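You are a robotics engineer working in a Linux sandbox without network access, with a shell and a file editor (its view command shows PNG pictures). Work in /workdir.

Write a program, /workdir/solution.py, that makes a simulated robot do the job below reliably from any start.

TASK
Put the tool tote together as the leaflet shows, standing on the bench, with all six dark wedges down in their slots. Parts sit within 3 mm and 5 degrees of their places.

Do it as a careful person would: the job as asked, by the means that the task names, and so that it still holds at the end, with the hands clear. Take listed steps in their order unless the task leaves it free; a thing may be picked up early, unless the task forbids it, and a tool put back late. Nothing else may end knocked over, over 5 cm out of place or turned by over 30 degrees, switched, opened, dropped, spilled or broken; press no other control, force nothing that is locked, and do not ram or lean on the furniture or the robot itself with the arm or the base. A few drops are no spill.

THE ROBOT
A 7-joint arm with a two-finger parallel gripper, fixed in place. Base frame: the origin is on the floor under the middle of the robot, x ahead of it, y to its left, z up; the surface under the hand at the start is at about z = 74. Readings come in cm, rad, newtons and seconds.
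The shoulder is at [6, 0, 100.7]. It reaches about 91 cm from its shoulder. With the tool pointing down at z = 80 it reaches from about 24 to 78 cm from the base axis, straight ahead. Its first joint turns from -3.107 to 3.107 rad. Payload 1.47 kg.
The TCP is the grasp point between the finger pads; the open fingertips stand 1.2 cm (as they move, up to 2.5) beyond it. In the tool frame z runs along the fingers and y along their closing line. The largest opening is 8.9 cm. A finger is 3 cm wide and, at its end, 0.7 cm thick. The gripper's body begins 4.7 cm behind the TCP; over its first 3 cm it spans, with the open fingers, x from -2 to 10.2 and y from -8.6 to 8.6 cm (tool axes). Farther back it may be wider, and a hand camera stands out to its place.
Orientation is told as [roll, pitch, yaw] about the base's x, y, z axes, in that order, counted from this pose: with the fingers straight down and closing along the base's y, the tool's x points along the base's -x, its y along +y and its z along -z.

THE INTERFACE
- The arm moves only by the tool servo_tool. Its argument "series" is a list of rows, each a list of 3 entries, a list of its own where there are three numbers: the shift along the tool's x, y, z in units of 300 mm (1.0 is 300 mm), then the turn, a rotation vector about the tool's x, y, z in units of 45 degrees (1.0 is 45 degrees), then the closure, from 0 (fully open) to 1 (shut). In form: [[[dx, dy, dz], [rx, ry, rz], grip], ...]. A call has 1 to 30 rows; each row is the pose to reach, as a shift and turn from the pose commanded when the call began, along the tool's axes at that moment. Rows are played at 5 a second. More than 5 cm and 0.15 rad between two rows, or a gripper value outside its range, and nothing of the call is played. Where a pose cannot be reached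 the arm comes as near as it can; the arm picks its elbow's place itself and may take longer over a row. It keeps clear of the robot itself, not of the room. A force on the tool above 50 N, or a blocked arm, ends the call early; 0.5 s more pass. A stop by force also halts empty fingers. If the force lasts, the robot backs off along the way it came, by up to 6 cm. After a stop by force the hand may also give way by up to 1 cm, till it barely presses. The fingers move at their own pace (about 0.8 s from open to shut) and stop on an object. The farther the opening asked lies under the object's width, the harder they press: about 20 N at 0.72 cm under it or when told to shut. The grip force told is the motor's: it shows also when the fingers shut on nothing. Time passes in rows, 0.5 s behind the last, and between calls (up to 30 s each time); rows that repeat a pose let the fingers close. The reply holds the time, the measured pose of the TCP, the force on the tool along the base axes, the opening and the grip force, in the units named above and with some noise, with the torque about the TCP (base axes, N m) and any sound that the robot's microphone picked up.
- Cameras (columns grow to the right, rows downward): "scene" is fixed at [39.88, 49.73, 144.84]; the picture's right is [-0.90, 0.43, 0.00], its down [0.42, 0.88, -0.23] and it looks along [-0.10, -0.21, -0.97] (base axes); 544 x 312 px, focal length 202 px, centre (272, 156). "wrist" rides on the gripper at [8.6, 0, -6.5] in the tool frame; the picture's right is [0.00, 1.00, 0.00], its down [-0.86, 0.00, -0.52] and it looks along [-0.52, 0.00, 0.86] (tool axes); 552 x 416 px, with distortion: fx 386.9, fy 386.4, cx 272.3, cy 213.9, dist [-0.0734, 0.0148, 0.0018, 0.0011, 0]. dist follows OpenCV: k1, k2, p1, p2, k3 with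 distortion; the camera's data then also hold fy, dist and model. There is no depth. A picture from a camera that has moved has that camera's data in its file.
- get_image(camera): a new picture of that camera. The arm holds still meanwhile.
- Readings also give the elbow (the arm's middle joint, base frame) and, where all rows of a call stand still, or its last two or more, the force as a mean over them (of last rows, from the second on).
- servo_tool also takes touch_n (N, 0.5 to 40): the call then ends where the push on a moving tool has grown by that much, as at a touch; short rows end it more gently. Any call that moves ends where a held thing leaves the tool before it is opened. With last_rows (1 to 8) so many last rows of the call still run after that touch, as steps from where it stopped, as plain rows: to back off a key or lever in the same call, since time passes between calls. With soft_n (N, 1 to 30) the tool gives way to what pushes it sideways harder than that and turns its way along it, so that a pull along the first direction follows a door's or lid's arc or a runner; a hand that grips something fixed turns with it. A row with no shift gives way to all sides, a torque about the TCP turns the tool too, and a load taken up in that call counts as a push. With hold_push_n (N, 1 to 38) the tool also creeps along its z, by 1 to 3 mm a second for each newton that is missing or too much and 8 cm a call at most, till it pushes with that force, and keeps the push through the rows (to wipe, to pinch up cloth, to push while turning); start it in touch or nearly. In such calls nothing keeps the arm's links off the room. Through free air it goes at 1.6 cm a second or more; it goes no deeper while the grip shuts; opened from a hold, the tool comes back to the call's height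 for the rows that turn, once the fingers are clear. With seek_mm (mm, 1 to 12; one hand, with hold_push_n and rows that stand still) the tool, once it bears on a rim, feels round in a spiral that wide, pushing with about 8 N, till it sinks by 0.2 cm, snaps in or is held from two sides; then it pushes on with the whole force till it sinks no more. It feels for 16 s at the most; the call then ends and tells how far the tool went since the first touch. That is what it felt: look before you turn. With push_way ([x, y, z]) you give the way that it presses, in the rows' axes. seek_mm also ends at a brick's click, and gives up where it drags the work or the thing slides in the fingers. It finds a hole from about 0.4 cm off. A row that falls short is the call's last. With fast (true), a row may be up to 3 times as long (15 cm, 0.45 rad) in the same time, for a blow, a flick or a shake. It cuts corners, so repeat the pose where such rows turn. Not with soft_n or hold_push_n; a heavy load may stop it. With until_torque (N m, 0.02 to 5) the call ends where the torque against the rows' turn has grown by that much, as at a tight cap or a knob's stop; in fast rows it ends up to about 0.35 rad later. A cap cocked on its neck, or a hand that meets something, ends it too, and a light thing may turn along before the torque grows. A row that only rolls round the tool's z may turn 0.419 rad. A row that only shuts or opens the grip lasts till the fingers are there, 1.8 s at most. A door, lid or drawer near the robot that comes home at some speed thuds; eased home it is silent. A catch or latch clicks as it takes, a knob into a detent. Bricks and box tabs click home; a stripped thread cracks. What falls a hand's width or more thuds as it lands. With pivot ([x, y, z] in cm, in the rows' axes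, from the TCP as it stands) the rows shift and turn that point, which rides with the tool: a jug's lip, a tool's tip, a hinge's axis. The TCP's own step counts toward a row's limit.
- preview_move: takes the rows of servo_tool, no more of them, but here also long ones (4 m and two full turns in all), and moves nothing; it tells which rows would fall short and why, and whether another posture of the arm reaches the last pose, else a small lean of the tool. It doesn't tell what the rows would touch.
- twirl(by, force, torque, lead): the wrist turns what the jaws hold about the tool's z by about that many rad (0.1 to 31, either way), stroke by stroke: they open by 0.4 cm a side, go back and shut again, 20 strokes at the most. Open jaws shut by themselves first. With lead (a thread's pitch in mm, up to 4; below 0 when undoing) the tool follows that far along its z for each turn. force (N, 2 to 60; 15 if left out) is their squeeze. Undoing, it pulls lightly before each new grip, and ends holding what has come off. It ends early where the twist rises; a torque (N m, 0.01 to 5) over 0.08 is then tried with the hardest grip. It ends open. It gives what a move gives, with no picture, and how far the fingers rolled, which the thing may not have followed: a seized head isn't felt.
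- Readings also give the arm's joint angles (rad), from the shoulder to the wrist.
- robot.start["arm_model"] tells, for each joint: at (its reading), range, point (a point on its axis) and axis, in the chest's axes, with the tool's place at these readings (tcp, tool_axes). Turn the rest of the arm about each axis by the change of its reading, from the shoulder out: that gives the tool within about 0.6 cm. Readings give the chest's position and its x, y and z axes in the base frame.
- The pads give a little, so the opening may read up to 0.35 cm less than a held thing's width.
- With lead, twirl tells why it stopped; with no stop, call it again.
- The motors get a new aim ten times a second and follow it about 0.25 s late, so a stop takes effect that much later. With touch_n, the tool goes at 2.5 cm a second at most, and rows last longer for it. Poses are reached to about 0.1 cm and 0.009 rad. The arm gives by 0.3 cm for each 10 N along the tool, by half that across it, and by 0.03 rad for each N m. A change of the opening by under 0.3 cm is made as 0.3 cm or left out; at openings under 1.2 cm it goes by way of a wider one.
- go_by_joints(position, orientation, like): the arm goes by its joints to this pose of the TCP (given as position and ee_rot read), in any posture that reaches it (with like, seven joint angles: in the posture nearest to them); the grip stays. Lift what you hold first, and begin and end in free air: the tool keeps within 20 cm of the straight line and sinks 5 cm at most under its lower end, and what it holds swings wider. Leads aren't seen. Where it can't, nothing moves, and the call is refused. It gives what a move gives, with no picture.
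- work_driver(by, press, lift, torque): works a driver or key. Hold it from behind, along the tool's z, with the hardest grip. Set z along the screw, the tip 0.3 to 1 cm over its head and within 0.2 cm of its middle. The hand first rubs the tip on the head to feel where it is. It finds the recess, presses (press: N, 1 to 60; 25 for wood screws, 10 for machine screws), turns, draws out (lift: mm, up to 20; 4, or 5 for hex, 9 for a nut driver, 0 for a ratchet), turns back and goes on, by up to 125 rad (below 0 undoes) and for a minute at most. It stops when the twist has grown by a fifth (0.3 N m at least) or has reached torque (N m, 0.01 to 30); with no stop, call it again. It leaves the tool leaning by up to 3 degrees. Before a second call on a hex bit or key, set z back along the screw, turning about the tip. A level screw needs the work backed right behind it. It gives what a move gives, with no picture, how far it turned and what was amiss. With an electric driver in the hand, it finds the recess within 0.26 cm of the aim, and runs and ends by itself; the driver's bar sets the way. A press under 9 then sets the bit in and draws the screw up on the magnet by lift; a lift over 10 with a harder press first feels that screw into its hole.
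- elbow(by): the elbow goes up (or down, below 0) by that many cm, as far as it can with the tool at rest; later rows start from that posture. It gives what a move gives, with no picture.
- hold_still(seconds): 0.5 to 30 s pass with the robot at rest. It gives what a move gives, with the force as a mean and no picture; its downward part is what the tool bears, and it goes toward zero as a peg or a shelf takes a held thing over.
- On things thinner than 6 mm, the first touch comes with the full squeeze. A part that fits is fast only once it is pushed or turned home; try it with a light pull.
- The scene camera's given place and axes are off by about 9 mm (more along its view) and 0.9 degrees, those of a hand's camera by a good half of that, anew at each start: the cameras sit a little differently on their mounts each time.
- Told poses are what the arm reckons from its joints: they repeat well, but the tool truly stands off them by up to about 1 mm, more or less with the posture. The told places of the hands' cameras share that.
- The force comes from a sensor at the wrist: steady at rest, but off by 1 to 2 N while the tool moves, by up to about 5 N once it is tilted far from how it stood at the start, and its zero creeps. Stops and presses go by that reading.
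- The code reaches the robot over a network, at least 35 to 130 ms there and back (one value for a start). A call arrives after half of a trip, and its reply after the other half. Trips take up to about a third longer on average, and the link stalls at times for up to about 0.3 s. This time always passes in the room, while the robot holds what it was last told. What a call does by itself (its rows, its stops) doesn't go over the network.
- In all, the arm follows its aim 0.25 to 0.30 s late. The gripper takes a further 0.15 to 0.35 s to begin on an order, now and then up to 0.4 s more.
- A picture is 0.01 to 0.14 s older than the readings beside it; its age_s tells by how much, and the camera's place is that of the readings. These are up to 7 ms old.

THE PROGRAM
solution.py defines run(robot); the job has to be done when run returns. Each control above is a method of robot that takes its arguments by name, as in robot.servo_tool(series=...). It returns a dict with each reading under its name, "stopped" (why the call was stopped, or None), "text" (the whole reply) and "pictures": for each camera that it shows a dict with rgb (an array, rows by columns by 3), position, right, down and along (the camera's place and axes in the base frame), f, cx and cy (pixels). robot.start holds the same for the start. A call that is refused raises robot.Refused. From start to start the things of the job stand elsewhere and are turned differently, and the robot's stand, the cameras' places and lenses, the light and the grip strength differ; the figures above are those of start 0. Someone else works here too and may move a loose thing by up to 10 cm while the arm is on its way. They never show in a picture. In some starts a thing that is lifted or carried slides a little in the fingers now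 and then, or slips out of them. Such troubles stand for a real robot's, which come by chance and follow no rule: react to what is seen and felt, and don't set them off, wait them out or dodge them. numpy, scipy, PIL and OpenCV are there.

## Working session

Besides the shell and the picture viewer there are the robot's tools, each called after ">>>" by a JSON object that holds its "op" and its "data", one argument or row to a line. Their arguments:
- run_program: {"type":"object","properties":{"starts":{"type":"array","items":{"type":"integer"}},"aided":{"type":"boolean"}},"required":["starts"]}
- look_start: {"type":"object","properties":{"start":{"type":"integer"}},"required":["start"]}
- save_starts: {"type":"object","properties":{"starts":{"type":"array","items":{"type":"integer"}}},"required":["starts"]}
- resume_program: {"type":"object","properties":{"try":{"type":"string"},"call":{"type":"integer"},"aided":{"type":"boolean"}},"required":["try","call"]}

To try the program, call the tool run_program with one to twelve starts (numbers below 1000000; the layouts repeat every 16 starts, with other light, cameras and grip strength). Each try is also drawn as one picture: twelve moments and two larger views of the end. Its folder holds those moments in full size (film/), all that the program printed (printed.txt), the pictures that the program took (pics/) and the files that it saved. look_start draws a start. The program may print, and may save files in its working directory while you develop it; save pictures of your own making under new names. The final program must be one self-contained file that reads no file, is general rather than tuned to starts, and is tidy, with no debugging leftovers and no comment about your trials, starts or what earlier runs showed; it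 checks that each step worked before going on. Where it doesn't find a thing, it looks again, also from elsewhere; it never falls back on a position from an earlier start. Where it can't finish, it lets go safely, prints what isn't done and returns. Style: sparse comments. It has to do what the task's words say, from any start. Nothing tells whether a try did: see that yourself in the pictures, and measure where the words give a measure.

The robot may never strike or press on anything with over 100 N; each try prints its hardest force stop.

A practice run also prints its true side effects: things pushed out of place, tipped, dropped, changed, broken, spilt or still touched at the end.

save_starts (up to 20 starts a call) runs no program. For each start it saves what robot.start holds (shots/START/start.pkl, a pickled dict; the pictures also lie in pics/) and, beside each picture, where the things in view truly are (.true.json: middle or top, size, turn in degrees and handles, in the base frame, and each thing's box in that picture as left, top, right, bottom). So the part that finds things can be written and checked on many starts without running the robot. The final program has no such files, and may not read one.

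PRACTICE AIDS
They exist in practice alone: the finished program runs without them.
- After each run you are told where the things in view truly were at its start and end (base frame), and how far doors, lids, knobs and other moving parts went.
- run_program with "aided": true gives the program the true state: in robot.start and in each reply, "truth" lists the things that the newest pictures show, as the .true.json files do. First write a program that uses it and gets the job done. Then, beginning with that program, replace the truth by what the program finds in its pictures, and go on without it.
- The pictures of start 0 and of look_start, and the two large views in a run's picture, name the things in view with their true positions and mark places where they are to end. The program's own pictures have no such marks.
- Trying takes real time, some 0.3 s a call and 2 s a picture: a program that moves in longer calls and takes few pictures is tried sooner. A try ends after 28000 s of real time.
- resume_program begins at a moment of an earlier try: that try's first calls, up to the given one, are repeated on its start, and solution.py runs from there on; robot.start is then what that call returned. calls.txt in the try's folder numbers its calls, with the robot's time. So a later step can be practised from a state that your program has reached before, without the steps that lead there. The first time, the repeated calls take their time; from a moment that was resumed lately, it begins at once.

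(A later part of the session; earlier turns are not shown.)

>>> {"op": "run_program", "data": {
  "starts": [200,201,202,203,204,205,206,207,208,209]
}}

```text
start 200: the program ran to its end; ended at 1435 s after 707 calls; force stops 0; side effects: tote bottom on the floor; tote end1 on the floor; tote side1 on the floor; tote side2 on the floor; tote divider1 on the floor; tote divider2 on the floor; picture: runs/024_start200/film.png
truly, at the start (base frame, cm): tote bottom middle [51.7, 41.2, 76.0], turned 110.0 degrees; tote end middle [36.0, 53.1, 82.2], turned -47.0 degrees; tote end middle [72.7, 21.8, 82.2], turned 135.0 degrees; grooved side middle [33.9, 59.7, 76.7], turned 50.0 degrees; grooved side middle [72.3, 13.2, 76.7], turned 43.0 degrees; tote divider middle [28.3, 61.6, 76.0], turned -154.0 degrees; tote divider middle [70.6, 0.0, 76.0], turned -88.0 degrees; handle bar middle [46.4, 24.8, 74.8], turned -50.0 degrees; tusk wedge middle [55.1, 9.4, 76.1], turned -169.0 degrees; tusk wedge middle [61.8, 12.3, 76.1], turned -22.0 degrees; tusk wedge middle [30.8, 41.4, 76.1], turned -43.0 degrees; tusk wedge middle [60.4, 19.1, 76.1], turned -146.0 degrees; tusk wedge middle [57.4, 4.0, 76.1], turned -135.0 degrees; tusk wedge middle [74.0, 8.1, 76.1], turned 73.0 degrees; key stand middle [39.7, 22.8, 75.4], turned -45.0 degrees
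truly, at the end (base frame, cm): tote bottom middle [26.3, 77.5, 14.1], turned -62.0 degrees; tote end middle [23.7, 82.2, 1.9], turned 105.0 degrees; tote end middle [23.0, 83.6, 24.1], turned -62.0 degrees; grooved side middle [13.0, 66.0, 0.6], turned -124.0 degrees; tote divider middle [14.1, 87.9, 0.6], turned -106.0 degrees; tusk wedge middle [55.1, 9.4, 76.1], turned -169.0 degrees; tusk wedge middle [74.0, 8.1, 76.1], turned 73.0 degrees
Trying again: the tote has moved.
Trying again: a bottom is not to be seen.
Trying again: a bottom is not to be seen.
seated 10 cpu 172

start 201: the program ran to its end; ended at 1628 s after 764 calls; force stops 0; side effects: none; picture: runs/024_start201/film.png
truly, at the start (base frame, cm): tote bottom middle [53.1, -9.2, 76.0], turned 117.0 degrees; tote end middle [51.0, 15.3, 82.2], turned -89.0 degrees; tote end middle [51.0, -30.4, 82.2], turned 108.0 degrees; grooved side middle [38.1, 23.0, 76.7], turned -4.0 degrees; grooved side middle [54.0, -39.4, 76.7], turned -1.0 degrees; tote divider middle [47.5, 9.4, 76.0], turned 14.0 degrees; tote divider middle [50.8, -43.9, 76.0], turned 16.0 degrees; handle bar middle [38.6, -20.0, 74.8], turned -91.0 degrees; tusk wedge middle [32.8, 15.0, 76.1], turned -46.0 degrees; tusk wedge middle [39.1, 9.6, 76.1], turned 137.0 degrees; tusk wedge middle [28.5, -35.9, 76.1], turned 124.0 degrees; tusk wedge middle [34.1, -18.4, 76.1], turned -144.0 degrees; tusk wedge middle [34.3, 10.5, 76.1], turned 82.0 degrees; tusk wedge middle [35.5, -44.8, 76.1], turned -35.0 degrees; key stand middle [29.2, -7.0, 75.4], turned -90.0 degrees; leaflet middle [77.9, -10.4, 87.3], turned -91.0 degrees
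truly, at the end (base frame, cm): tote bottom middle [66.1, -53.9, 76.0], turned 108.0 degrees; tote end middle [62.8, -43.6, 82.2], turned -73.0 degrees; tote end middle [69.4, -64.2, 82.2], turned 107.0 degrees; grooved side middle [60.8, -55.7, 79.3], turned -72.0 degrees; grooved side middle [71.5, -52.4, 79.3], turned 108.0 degrees; tote divider middle [65.2, -50.8, 80.0], turned -163.0 degrees; tote divider middle [67.2, -57.3, 80.0], turned 17.0 degrees; handle bar middle [60.2, -34.2, 87.6], turned -74.0 degrees; tusk wedge middle [60.0, -43.1, 77.9], turned -73.0 degrees; tusk wedge middle [28.5, -35.9, 76.1], turned 124.0 degrees; tusk wedge middle [64.9, -41.6, 77.9], turned 107.0 degrees; leaflet middle [80.3, -10.0, 87.3], turned -85.0 degrees
Trying again: the tote has moved.
Trying again: a bottom is not to be seen.
Trying again: a bottom is not to be seen.
seated 10 cpu 223

start 202: the program ran to its end; ended at 325 s after 154 calls; force stops 0; side effects: none; picture: runs/024_start202/film.png
truly, at the start (base frame, cm): tote bottom middle [39.9, 39.6, 76.0], turned -38.0 degrees; tote end middle [27.5, 57.5, 82.2], turned -15.0 degrees; tote end middle [59.8, 31.8, 82.2], turned 143.0 degrees; grooved side middle [28.2, 71.8, 76.7], turned 33.0 degrees; grooved side middle [57.5, 16.5, 76.7], turned 34.0 degrees; tote divider middle [13.7, 60.6, 76.0], turned -28.0 degrees; tote divider middle [83.4, 26.7, 76.0], turned 77.0 degrees; handle bar middle [29.5, 35.5, 74.8], turned -45.0 degrees; tusk wedge middle [37.9, 61.5, 76.1], turned 36.0 degrees; tusk wedge middle [9.5, 50.1, 76.1], turned 171.0 degrees; tusk wedge middle [41.0, 11.7, 76.1], turned 127.0 degrees; tusk wedge middle [54.3, 42.1, 76.1], turned -14.0 degrees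; tusk wedge middle [38.7, 15.4, 76.1], turned -136.0 degrees; tusk wedge middle [9.1, 44.3, 76.1], turned 109.0 degrees; key stand middle [25.6, 29.8, 75.4], turned -45.0 degrees
truly, at the end (base frame, cm): tote bottom middle [39.6, 39.7, 76.0], turned -37.0 degrees; tote end middle [35.1, 51.2, 78.2], turned -113.0 degrees; tote end middle [48.1, 33.2, 82.2], turned 143.0 degrees; grooved side middle [28.2, 71.8, 76.7], turned 33.0 degrees; grooved side middle [57.5, 16.5, 76.7], turned 34.0 degrees; tote divider middle [13.7, 60.6, 76.0], turned -28.0 degrees; tote divider middle [83.4, 26.7, 76.0], turned 77.0 degrees; handle bar middle [49.9, 49.1, 74.8], turned -31.0 degrees; tusk wedge middle [37.9, 61.5, 76.1], turned 36.0 degrees; tusk wedge middle [9.5, 50.1, 76.1], turned 171.0 degrees; tusk wedge middle [9.1, 44.3, 76.1], turned 109.0 degrees; key stand middle [25.6, 29.8, 75.4], turned -45.0 degrees; leaflet middle [59.7, 62.0, 87.3], turned -40.0 degrees
Trying again: the end slipped out.
                     ~~~~~~~~~~~~~~~~~~^^^^^^^^^^^^^^^^^^^^^^^^^^^^^^^^^^^^^^^^^^^
  File "solution.py", line 126, in inside
    return self.distance(points) < 1e-6
           ~~~~~~~~~~~~~^^^^^^^^
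  File "solution.py", line 122, in distance
    heights = (points @ self.normals.reshape(-1, 3).T).reshape(*points.shape[:-1], -1, 6)
ValueError: cannot reshape array of size 0 into shape (0,newaxis,6)

seated 1 cpu 80

start 203: the program ran to its end; ended at 1426 s after 764 calls; force stops 0; side effects: none; picture: runs/024_start203/film.png
truly, at the start (base frame, cm): tote bottom middle [41.5, 33.1, 76.0], turned -48.0 degrees; tote end middle [32.5, 58.5, 82.2], turned -51.0 degrees; tote end middle [58.9, 22.2, 82.2], turned 121.0 degrees; grooved side middle [27.2, 61.8, 76.7], turned 44.0 degrees; grooved side middle [66.1, 15.3, 76.7], turned 56.0 degrees; tote divider middle [16.8, 41.3, 76.0], turned 2.0 degrees; tote divider middle [79.0, 8.4, 76.0], turned 115.0 degrees; handle bar middle [34.3, 24.9, 74.8], turned -43.0 degrees; tusk wedge middle [25.8, 16.3, 76.1], turned 106.0 degrees; tusk wedge middle [45.9, 49.2, 76.1], turned 161.0 degrees; tusk wedge middle [47.8, 12.0, 76.1], turned 39.0 degrees; tusk wedge middle [42.2, 45.1, 76.1], turned -154.0 degrees; tusk wedge middle [50.9, 7.7, 76.1], turned -90.0 degrees; tusk wedge middle [21.8, 20.3, 76.1], turned 82.0 degrees; key stand middle [29.1, 19.2, 75.4], turned -45.0 degrees
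truly, at the end (base frame, cm): tote bottom middle [41.0, 33.2, 76.0], turned -49.0 degrees; tote end middle [33.9, 41.3, 82.2], turned -50.0 degrees; tote end middle [48.1, 25.1, 82.2], turned 132.0 degrees; grooved side middle [36.9, 29.3, 79.2], turned -48.0 degrees; grooved side middle [45.2, 36.9, 79.3], turned 131.0 degrees; tote divider middle [38.8, 35.6, 80.0], turned -138.0 degrees; tote divider middle [43.3, 30.5, 80.0], turned 42.0 degrees; handle bar middle [41.0, 33.2, 88.2], turned 131.0 degrees; tusk wedge middle [49.0, 24.1, 88.9], turned -48.0 degrees; tusk wedge middle [35.0, 44.0, 77.9], turned -49.0 degrees; tusk wedge middle [33.0, 42.3, 88.9], turned -50.0 degrees; key stand middle [29.1, 19.2, 75.4], turned -45.0 degrees; leaflet middle [60.9, 58.4, 87.3], turned -46.0 degrees
Trying again: things have moved.
The tote is assembled.
seated 13 cpu 190

start 204: the program ran to its end; ended at 1483 s after 714 calls; force stops 0; side effects: none; picture: runs/024_start204/film.png
truly, at the start (base frame, cm): tote bottom middle [44.9, 37.1, 76.0], turned 123.0 degrees; tote end middle [25.6, 51.9, 82.2], turned -51.0 degrees; tote end middle [55.5, 13.3, 82.2], turned 125.0 degrees; grooved side middle [21.8, 54.9, 76.7], turned 45.0 degrees; grooved side middle [64.1, 10.9, 76.7], turned 43.0 degrees; tote divider middle [21.8, 64.0, 76.0], turned -135.0 degrees; tote divider middle [74.2, 2.4, 76.0], turned 180.0 degrees; handle bar middle [34.0, 30.9, 74.8], turned -52.0 degrees; tusk wedge middle [14.3, 38.6, 76.1], turned -133.0 degrees; tusk wedge middle [24.0, 17.5, 76.1], turned 175.0 degrees; tusk wedge middle [44.4, 15.3, 76.1], turned 126.0 degrees; tusk wedge middle [45.0, 1.4, 76.1], turned 143.0 degrees; tusk wedge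 middle [66.3, 19.5, 76.1], turned -77.0 degrees; tusk wedge middle [51.0, 0.6, 76.1], turned -144.0 degrees; key stand middle [29.1, 19.2, 75.4], turned -45.0 degrees
truly, at the end (base frame, cm): tote bottom middle [70.3, -1.9, 76.0], turned 125.0 degrees; tote end middle [64.0, 7.0, 82.2], turned -55.0 degrees; tote end middle [76.6, -10.7, 82.2], turned 125.0 degrees; grooved side middle [65.8, -5.3, 79.3], turned -55.0 degrees; grooved side middle [75.0, 1.2, 79.3], turned 125.0 degrees; tote divider middle [68.4, 0.7, 80.0], turned 35.0 degrees; tote divider middle [72.3, -4.8, 80.0], turned -145.0 degrees; handle bar middle [58.9, 15.0, 87.6], turned -58.0 degrees; tusk wedge middle [61.2, 6.5, 77.9], turned 125.0 degrees; tusk wedge middle [24.0, 17.5, 76.1], turned 175.0 degrees; tusk wedge middle [65.4, 9.5, 77.9], turned 125.0 degrees; tusk wedge middle [51.0, 0.6, 76.1], turned -144.0 degrees
Trying again: the tote has moved.
Trying again: a bottom is not to be seen.
Trying again: a bottom is not to be seen.
seated 10 cpu 210

start 205: the program ran to its end; ended at 1859 s after 698 calls; force stops 0; side effects: none; picture: runs/024_start205/film.png
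truly, at the start (base frame, cm): tote bottom middle [47.1, 32.6, 76.0], turned 134.0 degrees; tote end middle [32.1, 47.3, 82.2], turned -56.0 degrees; tote end middle [62.6, 21.7, 82.2], turned 123.0 degrees; grooved side middle [21.8, 59.8, 76.7], turned 64.0 degrees; grooved side middle [70.0, 18.3, 76.7], turned 42.0 degrees; tote divider middle [15.8, 40.7, 76.0], turned 134.0 degrees; tote divider middle [79.4, 11.5, 76.0], turned -8.0 degrees; handle bar middle [34.1, 24.2, 74.8], turned -45.0 degrees; tusk wedge middle [12.8, 37.0, 76.1], turned 73.0 degrees; tusk wedge middle [47.5, 10.7, 76.1], turned -26.0 degrees; tusk wedge middle [56.4, 11.4, 76.1], turned -75.0 degrees; tusk wedge middle [57.0, 35.0, 76.1], turned -83.0 degrees; tusk wedge middle [41.3, 26.5, 76.1], turned 30.0 degrees; tusk wedge middle [30.6, 35.5, 76.1], turned 113.0 degrees; key stand middle [29.1, 19.2, 75.4], turned -45.0 degrees; leaflet middle [57.5, 55.9, 87.3], turned -48.0 degrees
truly, at the end (base frame, cm): tote bottom middle [47.2, 32.4, 76.0], turned 134.0 degrees; tote end middle [39.7, 40.2, 82.2], turned -45.0 degrees; tote end middle [54.7, 24.7, 82.2], turned 134.0 degrees; grooved side middle [43.3, 28.5, 79.3], turned -46.0 degrees; grooved side middle [70.0, 18.3, 76.7], turned 42.0 degrees; tote divider middle [15.8, 40.7, 76.0], turned 134.0 degrees; tote divider middle [79.4, 11.5, 76.0], turned -8.0 degrees; handle bar middle [33.9, 24.5, 74.8], turned -45.0 degrees; tusk wedge middle [12.8, 37.0, 76.1], turned 73.0 degrees; tusk wedge middle [57.5, 25.5, 77.9], turned -47.0 degrees; tusk wedge middle [56.4, 11.4, 76.1], turned -75.0 degrees; tusk wedge middle [40.6, 42.9, 77.9], turned -45.0 degrees; tusk wedge middle [53.7, 21.9, 77.9], turned -47.0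 degrees; tusk wedge middle [36.9, 39.4, 77.9], turned 134.0 degrees; leaflet middle [58.0, 56.2, 87.3], turned -49.0 degrees; key stand middle [29.1, 19.2, 75.4], turned -45.0 degrees
Trying again: stopped on the way.
Trying again: the side sticks.
Trying again: things have moved.
Trying again: no side can be brought to its place.
Trying again: no side can be brought to its place.
Trying again: no side can be brought to its place.
seated 7 cpu 454

start 206: the program ran to its end; ended at 768 s after 362 calls; force stops 0; side effects: none; picture: runs/024_start206/film.png
truly, at the start (base frame, cm): tote bottom middle [46.8, 26.7, 76.0], turned 136.0 degrees; tote end middle [38.6, 53.4, 82.2], turned -39.0 degrees; tote end middle [61.6, 11.8, 82.2], turned 126.0 degrees; grooved side middle [30.0, 54.0, 76.7], turned 51.0 degrees; grooved side middle [68.1, 7.3, 76.7], turned 30.0 degrees; tote divider middle [14.8, 42.5, 76.0], turned 100.0 degrees; tote divider middle [51.7, 6.8, 76.0], turned 137.0 degrees; handle bar middle [56.3, 34.6, 74.8], turned 133.0 degrees; tusk wedge middle [44.1, 9.3, 76.1], turned 178.0 degrees; tusk wedge middle [29.3, 39.6, 76.1], turned -73.0 degrees; tusk wedge middle [33.6, 25.7, 76.1], turned -41.0 degrees; tusk wedge middle [17.8, 27.2, 76.1], turned -49.0 degrees; tusk wedge middle [36.3, 19.3, 76.1], turned 169.0 degrees; tusk wedge middle [43.8, 16.8, 76.1], turned 41.0 degrees; key stand middle [32.7, 15.7, 75.4], turned -45.0 degrees
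truly, at the end (base frame, cm): tote bottom middle [47.0, 26.6, 76.0], turned 136.0 degrees; tote end middle [39.2, 34.1, 82.2], turned -44.0 degrees; tote end middle [54.6, 19.1, 82.2], turned 136.0 degrees; grooved side middle [30.0, 54.0, 76.7], turned 51.0 degrees; grooved side middle [68.1, 7.3, 76.7], turned 30.0 degrees; tote divider middle [14.8, 42.5, 76.0], turned 100.0 degrees; tote divider middle [51.7, 6.8, 76.0], turned 137.0 degrees; handle bar middle [64.2, 25.5, 74.8], turned 135.0 degrees; tusk wedge middle [36.5, 33.1, 77.9], turned -44.0 degrees; tusk wedge middle [40.1, 36.9, 77.9], turned -44.0 degrees; tusk wedge middle [23.6, 30.1, 74.6], turned 167.0 degrees; tusk wedge middle [23.4, 33.5, 74.6], turned -60.0 degrees; key stand middle [32.7, 15.7, 75.4], turned -45.0 degrees
Trying again: things have moved.
Trying again: the wedge slipped out.
                     ~~~~~~~~~~~~~~~~~~^^^^^^^^^^^^^^^^^^^^^^^^^^^^^^^^^^^^^^^^^^^
  File "solution.py", line 126, in inside
    return self.distance(points) < 1e-6
           ~~~~~~~~~~~~~^^^^^^^^
  File "solution.py", line 122, in distance
    heights = (points @ self.normals.reshape(-1, 3).T).reshape(*points.shape[:-1], -1, 6)
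ValueError: cannot reshape array of size 0 into shape (0,newaxis,6)

seated 5 cpu 113

start 207: the program ran to its end; ended at 1680 s after 875 calls; force stops 0; side effects: none; picture: runs/024_start207/film.png
truly, at the start (base frame, cm): tote bottom middle [46.8, 38.0, 76.0], turned -43.0 degrees; tote end middle [32.9, 63.9, 82.2], turned -41.0 degrees; tote end middle [57.7, 23.8, 82.2], turned 136.0 degrees; grooved side middle [21.6, 59.4, 76.7], turned 46.0 degrees; grooved side middle [56.6, 12.3, 76.7], turned 59.0 degrees; tote divider middle [34.6, 78.3, 76.0], turned 177.0 degrees; tote divider middle [80.2, 24.8, 76.0], turned 65.0 degrees; handle bar middle [33.3, 33.8, 74.8], turned -47.0 degrees; tusk wedge middle [12.5, 36.4, 76.1], turned 162.0 degrees; tusk wedge middle [9.6, 52.5, 76.1], turned 51.0 degrees; tusk wedge middle [24.4, 56.6, 76.1], turned 16.0 degrees; tusk wedge middle [37.8, 54.0, 76.1], turned 4.0 degrees; tusk wedge middle [16.7, 44.3, 76.1], turned -128.0 degrees; tusk wedge middle [69.0, 9.0, 76.1], turned -97.0 degrees
truly, at the end (base frame, cm): tote bottom middle [46.6, 37.9, 76.0], turned -44.0 degrees; tote end middle [38.7, 45.3, 82.2], turned -44.0 degrees; tote end middle [54.3, 30.4, 82.2], turned 136.0 degrees; grooved side middle [50.5, 41.9, 79.3], turned 136.0 degrees; grooved side middle [42.7, 33.7, 79.3], turned -44.0 degrees; tote divider middle [44.1, 40.1, 80.0], turned 46.0 degrees; tote divider middle [49.1, 35.5, 80.0], turned -134.0 degrees; handle bar middle [46.6, 37.9, 88.2], turned -44.0 degrees; tusk wedge middle [37.8, 46.2, 88.9], turned 136.0 degrees; tusk wedge middle [39.6, 48.1, 77.9], turned 136.0 degrees; leaflet middle [65.2, 53.3, 87.3], turned -47.0 degrees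; key stand middle [29.1, 26.3, 75.4], turned -45.0 degrees
Trying again: the fingers met something.
Trying again: the wedge slipped out.
Trying again: the divider slipped out.
Trying again: the divider slipped out.
The tote is assembled.
seated 13 cpu 204

start 208: the program ran to its end; ended at 530 s after 217 calls; force stops 0; side effects: tote end1 is still touched; picture: runs/024_start208/film.png
truly, at the start (base frame, cm): tote bottom middle [51.6, 35.4, 76.0], turned -54.0 degrees; tote end middle [37.3, 60.6, 82.2], turned -43.0 degrees; tote end middle [72.5, 29.3, 82.2], turned 135.0 degrees; grooved side middle [30.4, 65.2, 76.7], turned 42.0 degrees; grooved side middle [68.6, 17.5, 76.7], turned 48.0 degrees; tote divider middle [53.5, 48.0, 76.0], turned 138.0 degrees; tote divider middle [74.7, 8.4, 76.0], turned -147.0 degrees; handle bar middle [42.4, 28.4, 74.8], turned -50.0 degrees; tusk wedge middle [40.2, 53.1, 76.1], turned -76.0 degrees; tusk wedge middle [54.0, 15.2, 76.1], turned 167.0 degrees; tusk wedge middle [57.3, 9.5, 76.1], turned 5.0 degrees; key stand middle [36.2, 26.3, 75.4], turned -45.0 degrees; leaflet middle [64.6, 62.5, 87.3], turned -51.0 degrees
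truly, at the end (base frame, cm): tote bottom middle [49.9, 36.7, 76.0], turned -56.0 degrees; tote end middle [43.8, 45.8, 82.2], turned -55.0 degrees; tote end middle [29.9, 63.0, 75.8], turned -59.0 degrees; grooved side middle [28.7, 66.8, 74.6], turned 31.0 degrees; grooved side middle [65.8, 11.0, 84.5], turned 120.0 degrees; tote divider middle [62.7, 16.6, 76.0], turned 45.0 degrees; tote divider middle [74.7, 8.4, 76.0], turned -147.0 degrees; handle bar middle [38.8, 31.8, 74.8], turned -45.0 degrees; tusk wedge middle [39.2, 62.7, 74.6], turned 87.0 degrees; tusk wedge middle [23.3, 46.3, 76.1], turned 10.0 degrees; tusk wedge middle [25.9, 43.2, 76.1], turned -35.0 degrees; tusk wedge middle [30.5, 46.4, 76.1], turned -154.0 degrees; tusk wedge middle [57.3, 9.5, 76.1], turned 5.0 degrees; key stand middle [36.2, 26.3, 75.4], turned -45.0 degrees; leaflet middle [64.6, 62.5, 87.3], turned -51.0 degrees
Trying again: stopped on the way.
Trying again: the end cannot be moved.
Trying again: the end cannot be moved.
Trying again: the end cannot be moved.
Trying again: things have moved.
Trying again: no clear way.
seated 0 cpu 114

start 209: the program ran to its end; ended at 1653 s after 915 calls; force stops 0; side effects: none; picture: runs/024_start209/film.png
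truly, at the start (base frame, cm): tote bottom middle [55.5, 32.7, 76.0], turned -56.0 degrees; tote end middle [44.4, 55.3, 82.2], turned -46.0 degrees; tote end middle [78.9, 22.1, 82.2], turned 137.0 degrees; grooved side middle [39.0, 56.9, 76.7], turned 41.0 degrees; grooved side middle [76.1, 8.9, 76.7], turned 42.0 degrees; tote divider middle [32.5, 57.7, 76.0], turned 39.0 degrees; tote divider middle [85.7, 5.2, 76.0], turned 48.0 degrees; handle bar middle [73.0, 23.7, 74.8], turned -136.0 degrees; tusk wedge middle [66.1, 46.4, 76.1], turned 43.0 degrees; tusk wedge middle [33.5, 42.6, 76.1], turned -71.0 degrees; tusk wedge middle [53.1, 50.2, 76.1], turned 44.0 degrees; tusk wedge middle [29.6, 33.5, 76.1], turned -119.0 degrees; tusk wedge middle [65.6, 38.4, 76.1], turned -12.0 degrees
truly, at the end (base frame, cm): tote bottom middle [55.7, 32.5, 76.0], turned -55.0 degrees; tote end middle [49.5, 41.3, 82.2], turned -55.0 degrees; grooved side middle [60.2, 35.7, 79.3], turned 125.0 degrees; grooved side middle [51.0, 29.4, 79.3], turned -55.0 degrees; tote divider middle [53.7, 35.4, 80.0], turned 35.0 degrees; tote divider middle [57.6, 29.8, 80.0], turned -145.0 degrees; handle bar middle [55.7, 32.4, 88.2], turned 125.0 degrees; tusk wedge middle [48.8, 42.3, 88.9], turned -55.0 degrees; key stand middle [46.8, 22.8, 75.4], turned -45.0 degrees; leaflet middle [76.5, 57.7, 87.3], turned -48.0 degrees
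Trying again: the handle bar slipped out.
Trying again: things have moved.
The tote is assembled.
seated 13 cpu 218
```

```bash
cd /workdir; for s in 200 201 204; do echo == $s; grep -n "take handle" runs/024_start$s/log.txt | tail -2; n=$(grep -n "feed" runs/024_start$s/log.txt | head -1 | cut -d: -f1); tail -n +$((n-8)) runs/024_start$s/log.txt | cut -c1-220 | head -45; done
```

```text
== 200
220: 553 take handle bar [33.7, 53.2, 74.7] G [7.5, 0.0, 2.6] tilt 0.0 w 2.4 goal 20.8
241: 588 take handle bar [61.5, 20.6, 87.1] G [-7.5, 0.0, 2.25] tilt 0.1 w 2.4 goal 21.1
 563 look held 0.73/130 d[-0.01, 0.01, 0.07] r[-0.0, -0.005, -0.001] left 26.44 miss [[-0.0, -0.0, 4.3]] rot [0.002, -0.002, -0.008] tote 0.68/328 [50.67, 38.9, 73.88] [-0.0, -0.0] 
 563 align 25.4 0
 565 look held 0.79/104 d[-0.02, 0.01, 0.07] r[-0.0, -0.005, -0.001] left 25.72 miss [[-0.0, 0.4, -0.5]] rot [0.002, -0.009, -0.005] tote 0.78/222 [50.67, 38.9, 73.92] [-0.0, -0.0] 
 567 look held 0.78/102 d[0.01, 0.01, 0.08] r[-0.0, -0.005, -0.001] left 25.69 miss [[-0.0, -0.3, -0.6]] rot [-0.003, 0.003, -0.001] tote 0.84/211 [50.65, 38.88, 73.9] [0.0, -0.0] 
 569 look held 0.79/104 d[-0.02, 0.01, 0.07] r[-0.0, -0.004, -0.001] left 25.69 miss [[-0.0, 0.0, 0.0]] rot [0.002, 0.001, -0.002] tote 0.86/211 [50.64, 38.88, 73.93] [-0.0, -0.0] 
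 570   force [0.69, 0.05, 0.31] [-0.01, 0.03, 0.0]
 577   creep True steps 7 of 0.69 F [-0.7, -0.6, -0.5, -0.6, -0.3, -0.4, -0.6, -0.8]
 578 look held 0.76/91 d[-0.02, 0.01, 0.07] r[0.0, -0.004, -0.001] left 25.05 miss [[-0.0, -0.1, -0.2]] rot [0.002, 0.002, 0.002] tote 0.89/273 [50.69, 38.9, 73.93] [-0.0, -0.001] 
 578 feed 20.77
 579   force [0.85, 0.23, -0.81] [-0.02, 0.15, 0.02]
 581   force [1.09, -0.12, 0.64] [0.02, 0.03, -0.0]
 582 look held 0.72/87 d[-0.01, 0.01, 0.07] r[-0.0, -0.007, -0.001] left 22.09 miss [[-0.1, 0.4, -1.8]] rot [-0.001, 0.032, 0.004] tote 0.80/415 [50.73, 38.86, 73.92] [-0.0, 0.0] 
 584   force [1.12, -0.08, 0.6] [0.02, 0.06, 0.01]
 585 look held 0.72/104 d[-0.01, 0.01, 0.06] r[-0.0, -0.005, -0.001] left 20.86 miss [[-0.1, -0.0, -1.9]] rot [-0.001, 0.029, -0.006] tote 0.81/413 [50.71, 38.87, 73.91] [0.0, -0.0] 
 588 look  bar left 20.91 tote 0.86/316 [50.66, 38.9, 73.92] [-0.022, -0.022] 
 588 check False False [-21.14, -0.01, -1.02] [-0.024, -0.092, -0.003]
 588 == next handle bar done 10 clock 1120.1 cpu 144
 588 take handle bar [61.5, 20.6, 87.1] G [-7.5, 0.0, 2.25] tilt 0.1 w 2.4 goal 21.1
 592 look  tote 0.47/50 [50.66, 38.9, 73.89] [-0.045, -0.045] 
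 595 look held 0.60/119 d[-0.07, -0.0, -0.12] r[-0.0, 0.007, -0.002] tote 0.00/0 [50.66, 38.9, 73.89] [0.0, 0.0] 
 595   opening 2.41
 599 look held 0.60/99 d[0.0, 0.02, -0.76] r[0.001, 0.059, -0.002] left 25.62 miss [[0.1, -1.7, 18.8]] rot [-0.005, 0.037, 0.008] tote 0.00/174 [50.66, 38.9, 73.89] [0.045, 0.045] ['bottom']
 599 align 25.4 0
 601 look held 0.57/114 d[0.04, 0.03, -0.7] r[0.001, 0.05, 0.005] left 26.24 miss [[0.1, 1.9, -3.0]] rot [-0.006, -0.006, -0.029] tote 0.02/45 [50.66, 38.9, 73.89] [0.022, 0.022] ['bottom']
 601 TROUBLE the tote has moved
 602 look held 0.61/114 d[0.05, 0.03, -0.7] r[0.001, 0.046, 0.005] left 26.25 miss [[0.1, 2.0, -3.3]] rot [-0.006, -0.009, -0.029] tote 0.02/45 [50.66, 38.9, 73.89] [0.022, 0.022] ['bottom']
 603   ! servo_tool stopped in row 3: the force on the tool changed by as much as was asked; the commanded pose now lies on the row's line, as far along as the tool got []
 604   force [3.51, -2.06, 2.09] [-0.35, 0.12, -0.31]
 606 == next handle bar done 10 clock 1161.9 cpu 149
 606 find bottom [50.7, 38.9, 75.9]
 614   cand [] cpu 150
 622   cand [] cpu 152
 656   cand [] cpu 161
 656 TROUBLE a bottom is not to be seen
 656 == next handle bar done 10 clock 1291.0 cpu 161
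 656 find bottom [50.7, 38.9, 75.9]
 665   cand [] cpu 162
 673   cand [] cpu 164
 707   cand [] cpu 172
 707 TROUBLE a bottom is not to be seen
== 201
221: 589 take handle bar [40.5, -16.2, 74.7] G [-7.5, 0.0, 2.6] tilt 0.0 w 2.4 goal 20.8
247: 627 take handle bar [46.9, 11.3, 86.8] G [7.5, 0.0, 1.75] tilt 0.11 w 2.4 goal 21.2
 595   opening 2.4
 599 look held 0.53/137 d[-0.01, 0.0, 0.09] r[-0.0, -0.003, 0.001] left 26.13 miss [[0.0, 1.8, 5.5]] rot [-0.002, -0.002, -0.001] tote 0.81/208 [52.89, -9.09, 73.89] [0.0, -0.0] 
 599 align 25.4 0
 601 look held 0.63/109 d[-0.01, 0.0, 0.09] r[0.0, -0.003, 0.001] left 25.62 miss [[0.0, 1.1, 1.2]] rot [-0.001, -0.001, -0.003] tote 0.77/297 [52.93, -9.09, 73.89] [0.0, -0.0] 
 603 look held 0.62/109 d[-0.01, 0.0, 0.09] r[-0.0, -0.003, 0.001] left 25.71 miss [[0.0, 0.3, 0.0]] rot [-0.002, -0.002, -0.001] tote 0.78/248 [52.92, -9.08, 73.88] [0.0, -0.0] 
 604   force [-0.3, 0.45, -1.52] [-0.07, 0.01, -0.02]
 611   creep True steps 7 of 0.71 F [-0.3, -0.3, -0.1, -0.1, -0.2, -0.1, 0.2, 0.2]
 612 look held 0.60/95 d[-0.0, -0.0, 0.08] r[0.0, -0.001, -0.0] left 25.00 miss [[0.0, 0.3, 0.1]] rot [-0.003, 0.001, 0.001] tote 0.68/380 [52.92, -9.08, 73.87] [-0.0, -0.002] 
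 612 feed 20.76
 613   force [0.2, -0.29, -1.25] [-0.14, 0.07, 0.05]
 614   ! servo_tool stopped in row 7: the force on the tool changed by as much as was asked; the commanded pose now lies on the row's line, as far along as the tool got []
 615   force [-0.63, 0.12, -3.16] [-0.09, -0.07, -0.01]
 616   force [-0.51, 0.27, -3.46] [-0.1, -0.08, -0.01]
 617 look held 0.65/81 d[-0.01, 0.0, 0.08] r[0.0, -0.002, 0.0] left 23.81 miss [[0.1, 0.4, -0.6]] rot [-0.002, -0.039, 0.001] tote 0.66/394 [52.89, -9.12, 73.91] [0.0, -0.0] 
 618   ! servo_tool stopped in row 8: the force on the tool changed by as much as was asked; the commanded pose now lies on the row's line, as far along as the tool got []
 619   force [-0.5, 0.63, -4.1] [-0.11, -0.06, -0.01]
 620   force [-0.45, 0.62, -4.12] [-0.12, -0.04, -0.02]
 621 look held 0.66/88 d[-0.0, -0.0, 0.07] r[0.0, -0.002, -0.0] left 22.45 miss [[0.1, 0.2, -0.8]] rot [0.0, -0.03, -0.004] tote 0.64/406 [52.89, -9.15, 73.95] [0.0, 0.0] 
 623   force [0.27, 0.42, -3.88] [-0.09, -0.01, -0.02]
 624 look held 0.73/108 d[-0.0, -0.01, 0.06] r[0.0, -0.0, 0.0] left 20.99 miss [[0.1, -0.5, -0.7]] rot [-0.0, -0.028, 0.004] tote 0.61/408 [52.89, -9.24, 73.91] [-0.0, -0.001] 
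 627 look  tote 0.78/302 [52.91, -9.2, 73.92] [0.022, 0.023] 
 627 check False False [21.3, -0.01, -1.27] [-0.006, 0.114, -0.001]
 627 == next handle bar done 10 clock 1265.9 cpu 194
 627 take handle bar [46.9, 11.3, 86.8] G [7.5, 0.0, 1.75] tilt 0.11 w 2.4 goal 21.2
 631 look  tote 0.72/58 [52.93, -9.23, 73.87] [-0.045, -0.045] 
 634 look held 0.62/112 d[-0.14, 0.02, -0.2] r[0.0, -0.006, 0.002] tote 0.00/0 [52.93, -9.23, 73.87] [-0.0, -0.0] 
 634   opening 2.4
 638 look held 0.68/84 d[-0.14, -0.01, -0.22] r[-0.0, -0.003, -0.001] left 25.65 miss [[-0.0, -0.6, 7.0]] rot [0.002, 0.013, 0.011] tote 0.00/216 [52.93, -9.23, 73.87] [-0.045, -0.045] ['bottom']
 638 align 25.4 0
 640 look held 0.63/108 d[0.01, -0.01, -0.26] r[-0.0, -0.075, -0.001] left 26.21 miss [[-0.3, -0.2, -5.3]] rot [0.0, 0.063, -0.006] tote 0.00/187 [52.93, -9.23, 73.87] [-0.0, -0.0] ['bottom']
 640 TROUBLE the tote has moved
 641 look held 0.61/109 d[0.01, -0.01, -0.26] r[-0.0, -0.075, -0.001] left 26.20 miss [[-0.3, -0.2, -5.0]] rot [0.0, 0.062, -0.006] tote 0.00/187 [52.93, -9.23, 73.87] [-0.0, -0.0] ['bottom']
 642   ! servo_tool stopped in row 5: the force on the tool changed by as much as was asked; the commanded pose now lies on the row's line, as far along as the tool got []
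 643   force [-0.19, 0.35, -2.11] [-0.03, -0.13, -0.03]
 645 == next handle bar done 10 clock 1308.1 cpu 200
 645 find bottom [52.9, -9.2, 75.9]
 657   cand [] cpu 201
 664   cand [] cpu 203
 705   cand [(0.19, 744, [66.1, -53.9, 75.9], [0.0, 0.0, 1.0]), (0.09, 503, [69.6, -65.8, 75.9], [-0.0, 0.0, 1.0]), (0.07, 649, [67.3, -57.5, 75.9], [0.0, 0.0, 1.0])] cpu 210
 705 TROUBLE a bottom is not to be seen
 705 == next handle bar done 10 clock 1464.9 cpu 210
 705 find bottom [52.9, -9.2, 75.9]
 716   cand [] cpu 211
 723   cand [] cpu 213
 764   cand [(0.19, 744, [66.1, -53.9, 75.9], [0.0, 0.0, 1.0]), (0.09, 507, [69.6, -65.9, 75.9], [-0.0, 0.0, 1.0]), (0.06, 650, [67.2, -57.4, 75.9], [0.0, 0.0, 1.0])] cpu 223
== 204
185: 492 take handle bar [31.1, 29.1, 74.7] G [-7.5, 0.0, 2.6] tilt 0.0 w 2.4 goal 20.8
238: 587 take handle bar [33.6, 54.7, 87.1] G [7.5, 0.0, 1.75] tilt 0.1 w 2.4 goal 21.2
 556 look held 0.55/91 d[-0.01, 0.01, -0.01] r[0.0, -0.001, 0.001] left 25.65 miss [[0.0, -0.4, -0.7]] rot [-0.001, -0.0, 0.0] tote 0.72/211 [44.9, 36.95, 73.95] [0.0, 0.0] 
 558 look held 0.55/89 d[-0.01, 0.01, -0.01] r[-0.0, -0.001, 0.001] left 25.62 miss [[0.0, -0.5, -0.7]] rot [0.001, -0.002, 0.001] tote 0.73/184 [44.88, 36.97, 73.93] [0.0, -0.0] 
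 560 look held 0.54/91 d[-0.01, 0.0, -0.01] r[0.0, -0.001, 0.001] left 25.67 miss [[0.0, -0.4, -1.0]] rot [0.001, -0.001, -0.0] tote 0.67/213 [44.89, 36.97, 73.93] [0.0, 0.0] 
 562 look held 0.56/93 d[-0.02, 0.01, -0.01] r[0.0, -0.001, 0.001] left 25.71 miss [[0.0, -0.3, -0.0]] rot [-0.001, 0.003, -0.001] tote 0.68/221 [44.9, 36.98, 73.95] [0.0, 0.0] 
 564 look held 0.55/91 d[-0.01, 0.01, -0.01] r[-0.0, -0.001, 0.001] left 25.67 miss [[0.0, 0.1, -0.3]] rot [0.004, -0.0, -0.003] tote 0.68/216 [44.88, 36.98, 73.93] [0.0, -0.0] 
 565   force [0.26, -0.17, -0.39] [0.04, 0.06, -0.02]
 572   creep True steps 7 of 0.67 F [0.3, 0.2, 0.4, 0.3, 0.2, 0.4, 0.3, 0.3]
 573 look held 0.47/77 d[-0.01, 0.01, -0.01] r[0.0, -0.001, 0.001] left 25.01 miss [[0.0, -0.4, -0.6]] rot [0.004, -0.0, -0.002] tote 0.73/257 [44.86, 36.95, 73.98] [0.0, -0.0] 
 573 feed 20.78
 574   force [0.26, -0.31, -0.37] [0.05, 0.06, -0.01]
 575   ! servo_tool stopped in row 5: the force on the tool changed by as much as was asked; the commanded pose now lies on the row's line, as far along as the tool got []
 576   force [0.32, -0.16, -0.03] [0.05, 0.09, -0.02]
 577   force [0.39, -0.25, 0.14] [0.05, 0.11, -0.02]
 578 look held 0.53/58 d[-0.03, 0.01, -0.02] r[0.0, 0.0, 0.001] left 24.67 miss [[0.0, -0.4, -0.9]] rot [-0.001, -0.023, -0.003] tote 0.72/311 [44.95, 36.98, 73.95] [0.0, 0.0] 
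 580   force [0.04, 0.2, 0.09] [0.04, 0.12, -0.02]
 581 look held 0.72/74 d[-0.03, 0.01, -0.03] r[-0.0, 0.001, 0.001] left 21.66 miss [[0.1, 0.3, -1.3]] rot [-0.003, -0.027, -0.002] tote 0.64/407 [44.9, 37.0, 73.94] [-0.0, -0.0] 
 583   force [0.29, -0.13, -0.14] [0.04, 0.09, -0.03]
 584 look held 0.70/90 d[-0.03, 0.01, -0.02] r[-0.0, 0.001, 0.001] left 20.79 miss [[0.1, -0.2, -1.5]] rot [-0.003, -0.027, -0.0] tote 0.65/409 [44.88, 36.98, 73.95] [0.0, 0.0] 
 587 look  bar left 20.77 tote 0.76/318 [45.0, 36.91, 73.93] [0.022, 0.022] 
 587 check False False [21.07, 0.05, -1.01] [0.025, 0.093, 0.0]
 587 == next handle bar done 10 clock 1148.0 cpu 180
 587 take handle bar [33.6, 54.7, 87.1] G [7.5, 0.0, 1.75] tilt 0.1 w 2.4 goal 21.2
 591 look  tote 0.66/61 [45.0, 36.83, 73.96] [-0.0, -0.0] 
 594 look held 0.61/114 d[0.03, 0.02, -0.08] r[0.001, 0.006, 0.001] tote 0.00/0 [45.0, 36.83, 73.95] [0.0, 0.0] 
 594   opening 2.39
 598 look held 0.73/97 d[0.02, 0.01, -0.14] r[-0.0, 0.014, -0.001] left 25.81 miss [[-0.0, 0.4, 6.2]] rot [0.001, 0.007, 0.007] tote 0.00/182 [45.0, 36.83, 73.95] [-0.045, -0.045] ['bottom']
 598 align 25.4 0
 600 look held 0.66/111 d[0.08, 0.01, -0.07] r[0.0, 0.002, -0.0] left 25.98 miss [[-0.0, 0.4, -1.4]] rot [0.003, 0.014, -0.008] tote 0.02/83 [45.0, 36.83, 73.95] [-0.022, -0.022] ['bottom']
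 600 TROUBLE the tote has moved
 601 look held 0.68/113 d[0.03, 0.01, -0.07] r[0.0, 0.002, 0.0] left 26.02 miss [[-0.0, 0.1, -1.2]] rot [0.002, 0.014, -0.008] tote 0.01/79 [45.0, 36.83, 73.95] [-0.022, -0.022] ['bottom']
 602   ! servo_tool stopped in row 4: the force on the tool changed by as much as was asked; the commanded pose now lies on the row's line, as far along as the tool got []
 603   force [0.13, 0.64, -1.01] [0.06, -0.12, -0.22]
 605 == next handle bar done 10 clock 1189.7 cpu 185
 605 find bottom [45.0, 36.8, 76.0]
 614   cand [] cpu 187
 622   cand [] cpu 188
 659   cand [(0.15, 601, [75.9, -10.5, 76.0], [0.0, -0.0, 1.0]), (0.12, 926, [68.2, 1.2, 76.0], [-0.0, 0.0, 1.0]), (0.1, 658, [69.0, -9.4, 76.0], [0.0, -0.0, 1.0])] cpu 198
 659 TROUBLE a bottom is not to be seen
 659 == next handle bar done 10 clock 1330.8 cpu 198
 659 find bottom [45.0, 36.8, 76.0]
 669   cand [] cpu 199
 677   cand [] cpu 201
 714   cand [(0.15, 602, [76.0, -10.6, 76.0], [0.0, 0.0, 1.0]), (0.12, 423, [81.9, -6.8, 76.0], [0.0, -0.0, 1.0]), (0.12, 668, [69.0, -9.2, 76.0], [0.0, -0.0, 1.0])] cpu 209
 714 TROUBLE a bottom is not to be seen
```

```bash
cd /workdir; for s in 202 206; do echo == $s; grep -v "  creep\|align" runs/024_start$s/log.txt | cut -c1-200 | grep -v "^  File\|^    " | tail -22; done; echo == 208; grep -v "  creep\|align" runs/024_start208/log.txt | cut -c1-200 | head -90
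```

```text
== 202
  95 look held 0.87/353 d[-0.05, -0.0, -0.04] r[0.004, -0.004, -0.0] left 4.25 miss [[-0.0, 0.6, 1.1], [0.0, 0.6, 1.0]] rot [0.002, 0.002, 0.001] tote 0.86/113 [39.97, 39.58, 73.9]  
  99 look held 0.88/355 d[-0.04, -0.0, -0.04] r[0.004, -0.005, 0.0] left 4.30 miss [[-0.1, 0.4, 1.3], [0.1, 0.4, 1.1]] rot [0.004, 0.001, 0.004] tote 0.84/119 [39.96, 39.58, 73.9]  
 104 look held 0.87/354 d[-0.04, -0.0, -0.04] r[0.003, -0.007, 0.0] left 4.33 miss [[0.1, 0.2, 0.9], [-0.1, 0.2, 1.0]] rot [-0.001, 0.003, -0.003] tote 0.88/124 [39.99, 39.59, 73.9]  
 109 look held 0.85/352 d[-0.04, -0.0, -0.03] r[0.003, -0.007, -0.001] left 4.24 miss [[-0.1, -0.4, 1.0], [0.1, -0.4, 1.1]] rot [-0.002, -0.001, 0.003] tote 0.90/111 [39.96, 39.59, 73.89]  
 121 look held 0.84/358 d[-0.06, -0.01, -0.03] r[-0.004, -0.005, 0.001] left 3.39 miss [[-0.0, 0.1, 0.7], [0.0, 0.1, 0.9]] rot [-0.003, 0.006, 0.001] tote 0.87/107 [39.97, 39.56, 73.9]  
 121 advance 0.3
 123 look held 0.84/353 d[-0.05, -0.03, -0.04] r[-0.008, -0.005, 0.001] left 1.43 miss [[-0.0, -0.4, 0.8], [0.0, -0.4, 0.9]] rot [-0.002, 0.013, 0.002] tote 0.84/117 [39.96, 39.58, 73.9]  
 125 look held 0.83/335 d[-0.06, -0.02, -0.04] r[-0.006, -0.005, 0.003] left 0.29 miss [[-0.0, -0.1, 0.6], [0.0, -0.1, 0.7]] rot [-0.003, 0.011, 0.001] tote 0.86/113 [39.95, 39.57, 73.89]  
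 136 look  tote 0.80/113 [39.62, 39.82, 73.93]  
 136 check True False [-0.05, -0.0, 0.0] [0.0, 0.0, -0.0]
 136 == next end done 1 clock 280.1 cpu 71
 136 take end [27.6, 57.5, 82.1] G [0.0, 0.0, 16.65] tilt 0.0 w 1.4 goal 0.0
 140 look  tote 0.91/93 [39.64, 39.77, 73.93]  
 143 look held 0.90/318 d[0.07, -0.0, 0.06] r[-0.001, -0.003, -0.001] tote 0.90/63 [39.64, 39.79, 73.94]  
 143   opening 1.4
 144   ! servo_tool stopped in row 12: the held thing left the tool; the commanded pose is now the measured one []
 145 TROUBLE the end slipped out
 145 == next end done 1 clock 299.1 cpu 72
 145 find end [26.7, 50.6, 89.2]
 154 Traceback (most recent call last):
ValueError: cannot reshape array of size 0 into shape (0,newaxis,6)

== 206
 313 == next wedge done 4 clock 658.7 cpu 104
 313 take wedge [20.9, 50.6, 76.0] G [1.66, 0.0, 4.77] tilt 0.26 w 2.4 goal 0.7
 317 look  tote 0.10/40 [46.91, 26.47, 73.93]  
 320 look held 0.83/53 d[0.01, -0.01, 0.12] r[0.001, 0.001, 0.0] tote 0.00/0 [46.91, 26.47, 73.93]  
 320   opening 2.4
 323 look held 0.78/53 d[0.02, 0.0, 0.12] r[-0.001, 0.0, 0.0] left 3.09 miss [[17.0, 2.5, 0.0]] rot [0.002, 0.001, 0.007] tote 0.92/192 [47.1, 26.55, 73.94]  
 325 look held 0.60/35 d[-0.0, 0.0, 0.1] r[-0.0, -0.0, 0.0] left 2.60 miss [[0.2, -0.6, 0.0]] rot [0.003, -0.005, -0.002] tote 0.87/236 [47.08, 26.53, 73.95]  
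 335 look held 0.44/51 d[0.0, 0.01, 0.1] r[-0.001, 0.0, 0.0] left 1.78 miss [[0.3, -0.6, 0.0]] rot [0.003, -0.004, -0.001] tote 0.82/231 [47.07, 26.53, 73.95]  
 344 look  tote 0.90/208 [47.05, 26.53, 73.93]  
 344 check True False [0.15, -0.05, 0.0] [0.0, 0.0, 0.009]
 344 == next wedge done 5 clock 719.5 cpu 108
 344 take wedge [17.9, 27.2, 76.0] G [1.66, 0.0, 4.77] tilt 0.26 w 2.4 goal 0.7
 347 look  tote 0.56/44 [47.05, 26.53, 73.93]  
 350 look held 0.83/53 d[-0.08, -0.02, 0.08] r[0.001, -0.004, 0.0] tote 0.21/15 [47.05, 26.53, 73.93]  
 350   opening 2.4
 351   ! servo_tool stopped in row 15: the held thing left the tool; the commanded pose is now the measured one []
 352 TROUBLE the wedge slipped out
 352 == next wedge done 5 clock 736.6 cpu 109
 352 find wedge [18.0, 27.2, 96.0]
 362 Traceback (most recent call last):
ValueError: cannot reshape array of size 0 into shape (0,newaxis,6)

== 208
  38 survey 16 level 73.84 cam [-0.53, 0.1, -0.51]
  38 == next end done 0 clock 123.3 cpu 52
  38 take handle bar [42.4, 28.3, 74.6] G [-0.0, 0.0, 2.6] tilt 0.0 w 2.4 goal [38.9, 31.7, 73.8]
  42 look  tote 0.72/39 [51.69, 35.23, 73.84]  
  45 look held 0.88/138 d[0.02, 0.04, 0.1] r[0.0, 0.005, 0.001] tote 0.73/18 [51.69, 35.23, 73.84]  
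  45   opening 2.4
  45 set_down
  48 look held 0.80/137 d[0.02, 0.04, 0.09] r[0.0, 0.006, 0.001] tote 0.71/26 [51.69, 35.23, 73.84]  
  58 look  tote 0.75/68 [51.67, 35.27, 73.84]  
  58 == next end done 0 clock 176.3 cpu 71
  58 take divider [53.6, 47.8, 75.8] G [-0.0, 0.0, 2.85] tilt 0.0 w 1.2 goal [62.9, 16.7, 73.8]
  61 look  tote 0.76/94 [51.62, 35.25, 73.83]  
  64 look held 0.85/95 d[0.06, 0.03, -0.34] r[0.002, -0.014, 0.002] tote 0.38/23 [51.62, 35.25, 73.84]  
  64   opening 1.2
  64 set_down
  68 look held 0.84/93 d[-0.09, 0.03, -0.27] r[0.001, -0.019, 0.003] tote 0.33/13 [51.62, 35.25, 73.84]  
  76 look  tote 0.76/69 [51.66, 35.37, 73.83]  ['side']
  76 == next end done 0 clock 211.9 cpu 75
  76 find side [68.6, 17.4, 76.5]
  86   cand [(0.88, 220, [70.9, 15.3, 74.4], [-0.0, -1.0, 0.0]), (0.87, 322, [70.8, 15.3, 74.4], [-0.0, 1.0, -0.0]), (0.58, 195, [73.4, 18.1, 74.4], [-0.0, -1.0, 0.0])] cpu 79
  86   found [70.8, 15.3, 74.4] up [-0.0, 1.0, -0.0]
  86 take side [70.8, 15.3, 74.4] G [-0.53, 2.12, 2.7] tilt 0.52 w 5.4 goal [63.5, 9.4, 84.3]
  92 look  tote 0.00/0 [51.66, 35.37, 73.84]  
  95 look held 0.82/179 d[-0.01, 0.03, 0.09] r[-0.002, -0.008, 0.002] tote 0.00/0 [51.66, 35.37, 73.84]  
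  95   opening 5.4
  95 set_down
  99 look held 0.82/172 d[0.2, 0.03, 0.23] r[-0.002, -0.01, 0.003] tote 0.00/0 [51.66, 35.37, 73.84]  
 108 look  tote 0.00/0 [51.66, 35.37, 73.84]  
 108 == next end done 0 clock 294.0 cpu 80
 108 take end [37.4, 60.5, 82.0] G [0.0, 0.0, 16.65] tilt 0.0 w 1.4 goal 0.0
 112 look  tote 0.86/58 [51.67, 35.3, 73.83]  
 115 look held 0.82/263 d[-0.05, 0.05, -0.07] r[0.005, 0.004, 0.002] tote 0.77/49 [51.67, 35.3, 73.84]  
 115   opening 1.4
 118 look held 0.79/275 d[-0.04, 0.06, -0.04] r[0.006, 0.004, 0.002] left 5.81 miss [[0.1, -0.1, 5.1], [-0.1, -0.1, 5.0]] rot [-0.001, 0.004, 0.002] tote 0.87/101 [51.69, 35.27, 73.84]  
 125 look held 0.79/269 d[-0.05, 0.06, -0.06] r[0.005, 0.004, 0.003] left 4.19 miss [[-0.2, -0.5, -0.1], [0.2, -0.5, -0.2]] rot [-0.002, 0.005, -0.006] tote 0.89/91 [51.68, 35.28, 73.84]  
 130 look held 0.81/293 d[-0.06, 0.04, -0.05] r[-0.007, 0.006, 0.002] left 4.20 miss [[0.1, 0.4, -0.1], [-0.1, 0.4, -0.0]] rot [0.001, 0.005, 0.005] tote 0.87/94 [51.65, 35.29, 73.84]  
 142 look held 0.78/258 d[-0.05, 0.05, -0.04] r[0.001, 0.007, 0.002] left 3.31 miss [[0.1, -0.1, -0.2], [-0.1, -0.1, -0.2]] rot [0.0, -0.002, 0.005] tote 0.88/83 [51.68, 35.27, 73.84]  
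 142 advance 0.3
 144 look held 0.73/237 d[0.03, 0.06, 0.0] r[0.005, 0.003, 0.002] left 1.39 miss [[0.1, -0.1, -0.9], [-0.1, -0.1, -0.6]] rot [0.005, -0.007, 0.005] tote 0.90/86 [51.66, 35.27, 73.84]  
 146 look held 0.73/234 d[0.05, 0.06, 0.0] r[0.006, 0.002, 0.0] left 0.25 miss [[0.1, -0.2, -1.0], [-0.1, -0.2, -0.7]] rot [0.006, -0.008, 0.005] tote 0.90/104 [51.67, 35.26, 73.84]  
 157 look  tote 0.88/109 [51.98, 34.93, 73.84]  
 157 check True False [-0.0, 0.02, 0.0] [0.0, -0.0, 0.002]
 157 == next end done 1 clock 371.2 cpu 90
 157 take end [72.5, 29.3, 82.0] G [0.0, 0.25, 15.52] tilt 0.26 w 1.4 goal 0.0
 161 look  tote 0.92/42 [51.98, 34.93, 73.84]  
 164 look held 0.84/260 d[0.04, 0.03, -0.05] r[0.001, 0.001, 0.002] tote 0.70/25 [51.98, 34.93, 73.84]  
 164   opening 1.4
 166   ! servo_tool stopped in row 5: the force on the tool changed by as much as was asked; the commanded pose now lies on the row's line, as far along as the tool got []
 168 TROUBLE stopped on the way
 169 look held 0.29/260 d[0.04, 0.03, -0.05] r[0.001, 0.001, 0.002] left 5.80 miss [[-0.0, 0.6, 50.7], [0.0, 0.6, 50.5]] rot [0.003, 0.002, 0.002] tote 0.90/108 [52.01, 34.97, 73.84]  
 169 set_down
 171   ! servo_tool stopped in row 7: the held thing left the tool; the commanded pose is now the measured one []
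 172 TROUBLE the end slipped out
 172 == next end done 1 clock 405.5 cpu 94
 172 find end [38.2, 51.7, 100.5]
 183   cand [(0.84, 370, [43.9, 45.7, 82.0], [0.0, -0.0, 1.0]), (0.31, 271, [29.9, 63.2, 75.1], [1.0, -0.0, -0.1]), (0.26, 203, [29.7, 63.3, 75.1], [-1.0, -0.0, -0.1])] cpu 101
 183   found [43.9, 45.7, 82.0] up [0.0, -0.0, 1.0]
 183 TROUBLE the end cannot be moved
 183 == next end done 1 clock 440.6 cpu 103
 183 TROUBLE the end cannot be moved
 183 == next end done 1 clock 440.6 cpu 104
 183 TROUBLE the end cannot be moved
 183 inspect
 198 check False False [-2.46, -0.11, -0.02] [0.012, -0.013, -0.019]
 198   inspected 1
 198 == next end done 0 clock 481.9 cpu 108
 198 take end [44.0, 45.6, 82.0] G [0.0, 0.0, 16.05] tilt 0.02 w 1.4 goal [31.4, 55.7, 73.8]
 202 look  tote 0.64/89 [51.3, 34.68, 73.84]  ['wedge']
 202 TROUBLE things have moved
 202 == next end done 0 clock 491.3 cpu 109
 202 find wedge [40.3, 53.0, 75.9]
 210   cand [(0.81, 125, [39.3, 62.6, 74.4], [-1.0, -0.0, -0.0]), (0.81, 125, [39.3, 62.6, 74.4], [-1.0, -0.0, -0.0]), (0.47, 136, [39.1, 62.7, 74.9], [0.0, 0.9, 0.3])] cpu 112
 210   found [39.3, 62.6, 74.4] up [-1.0, -0.0, -0.0]
 210 take end [44.0, 45.7, 82.0] G [0.0, 0.0, 16.05] tilt 0.02 w 1.4 goal [29.9, 52.7, 73.8]
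 214 look  tote 0.65/88 [51.26, 34.63, 73.83]  
 217 look held 0.74/301 d[0.15, 0.05, -0.29] r[0.005, -0.016, -0.0] tote 0.61/78 [51.27, 34.6, 73.84]  
 217   opening 1.4
 217 set_down
 217 TROUBLE no clear way
```

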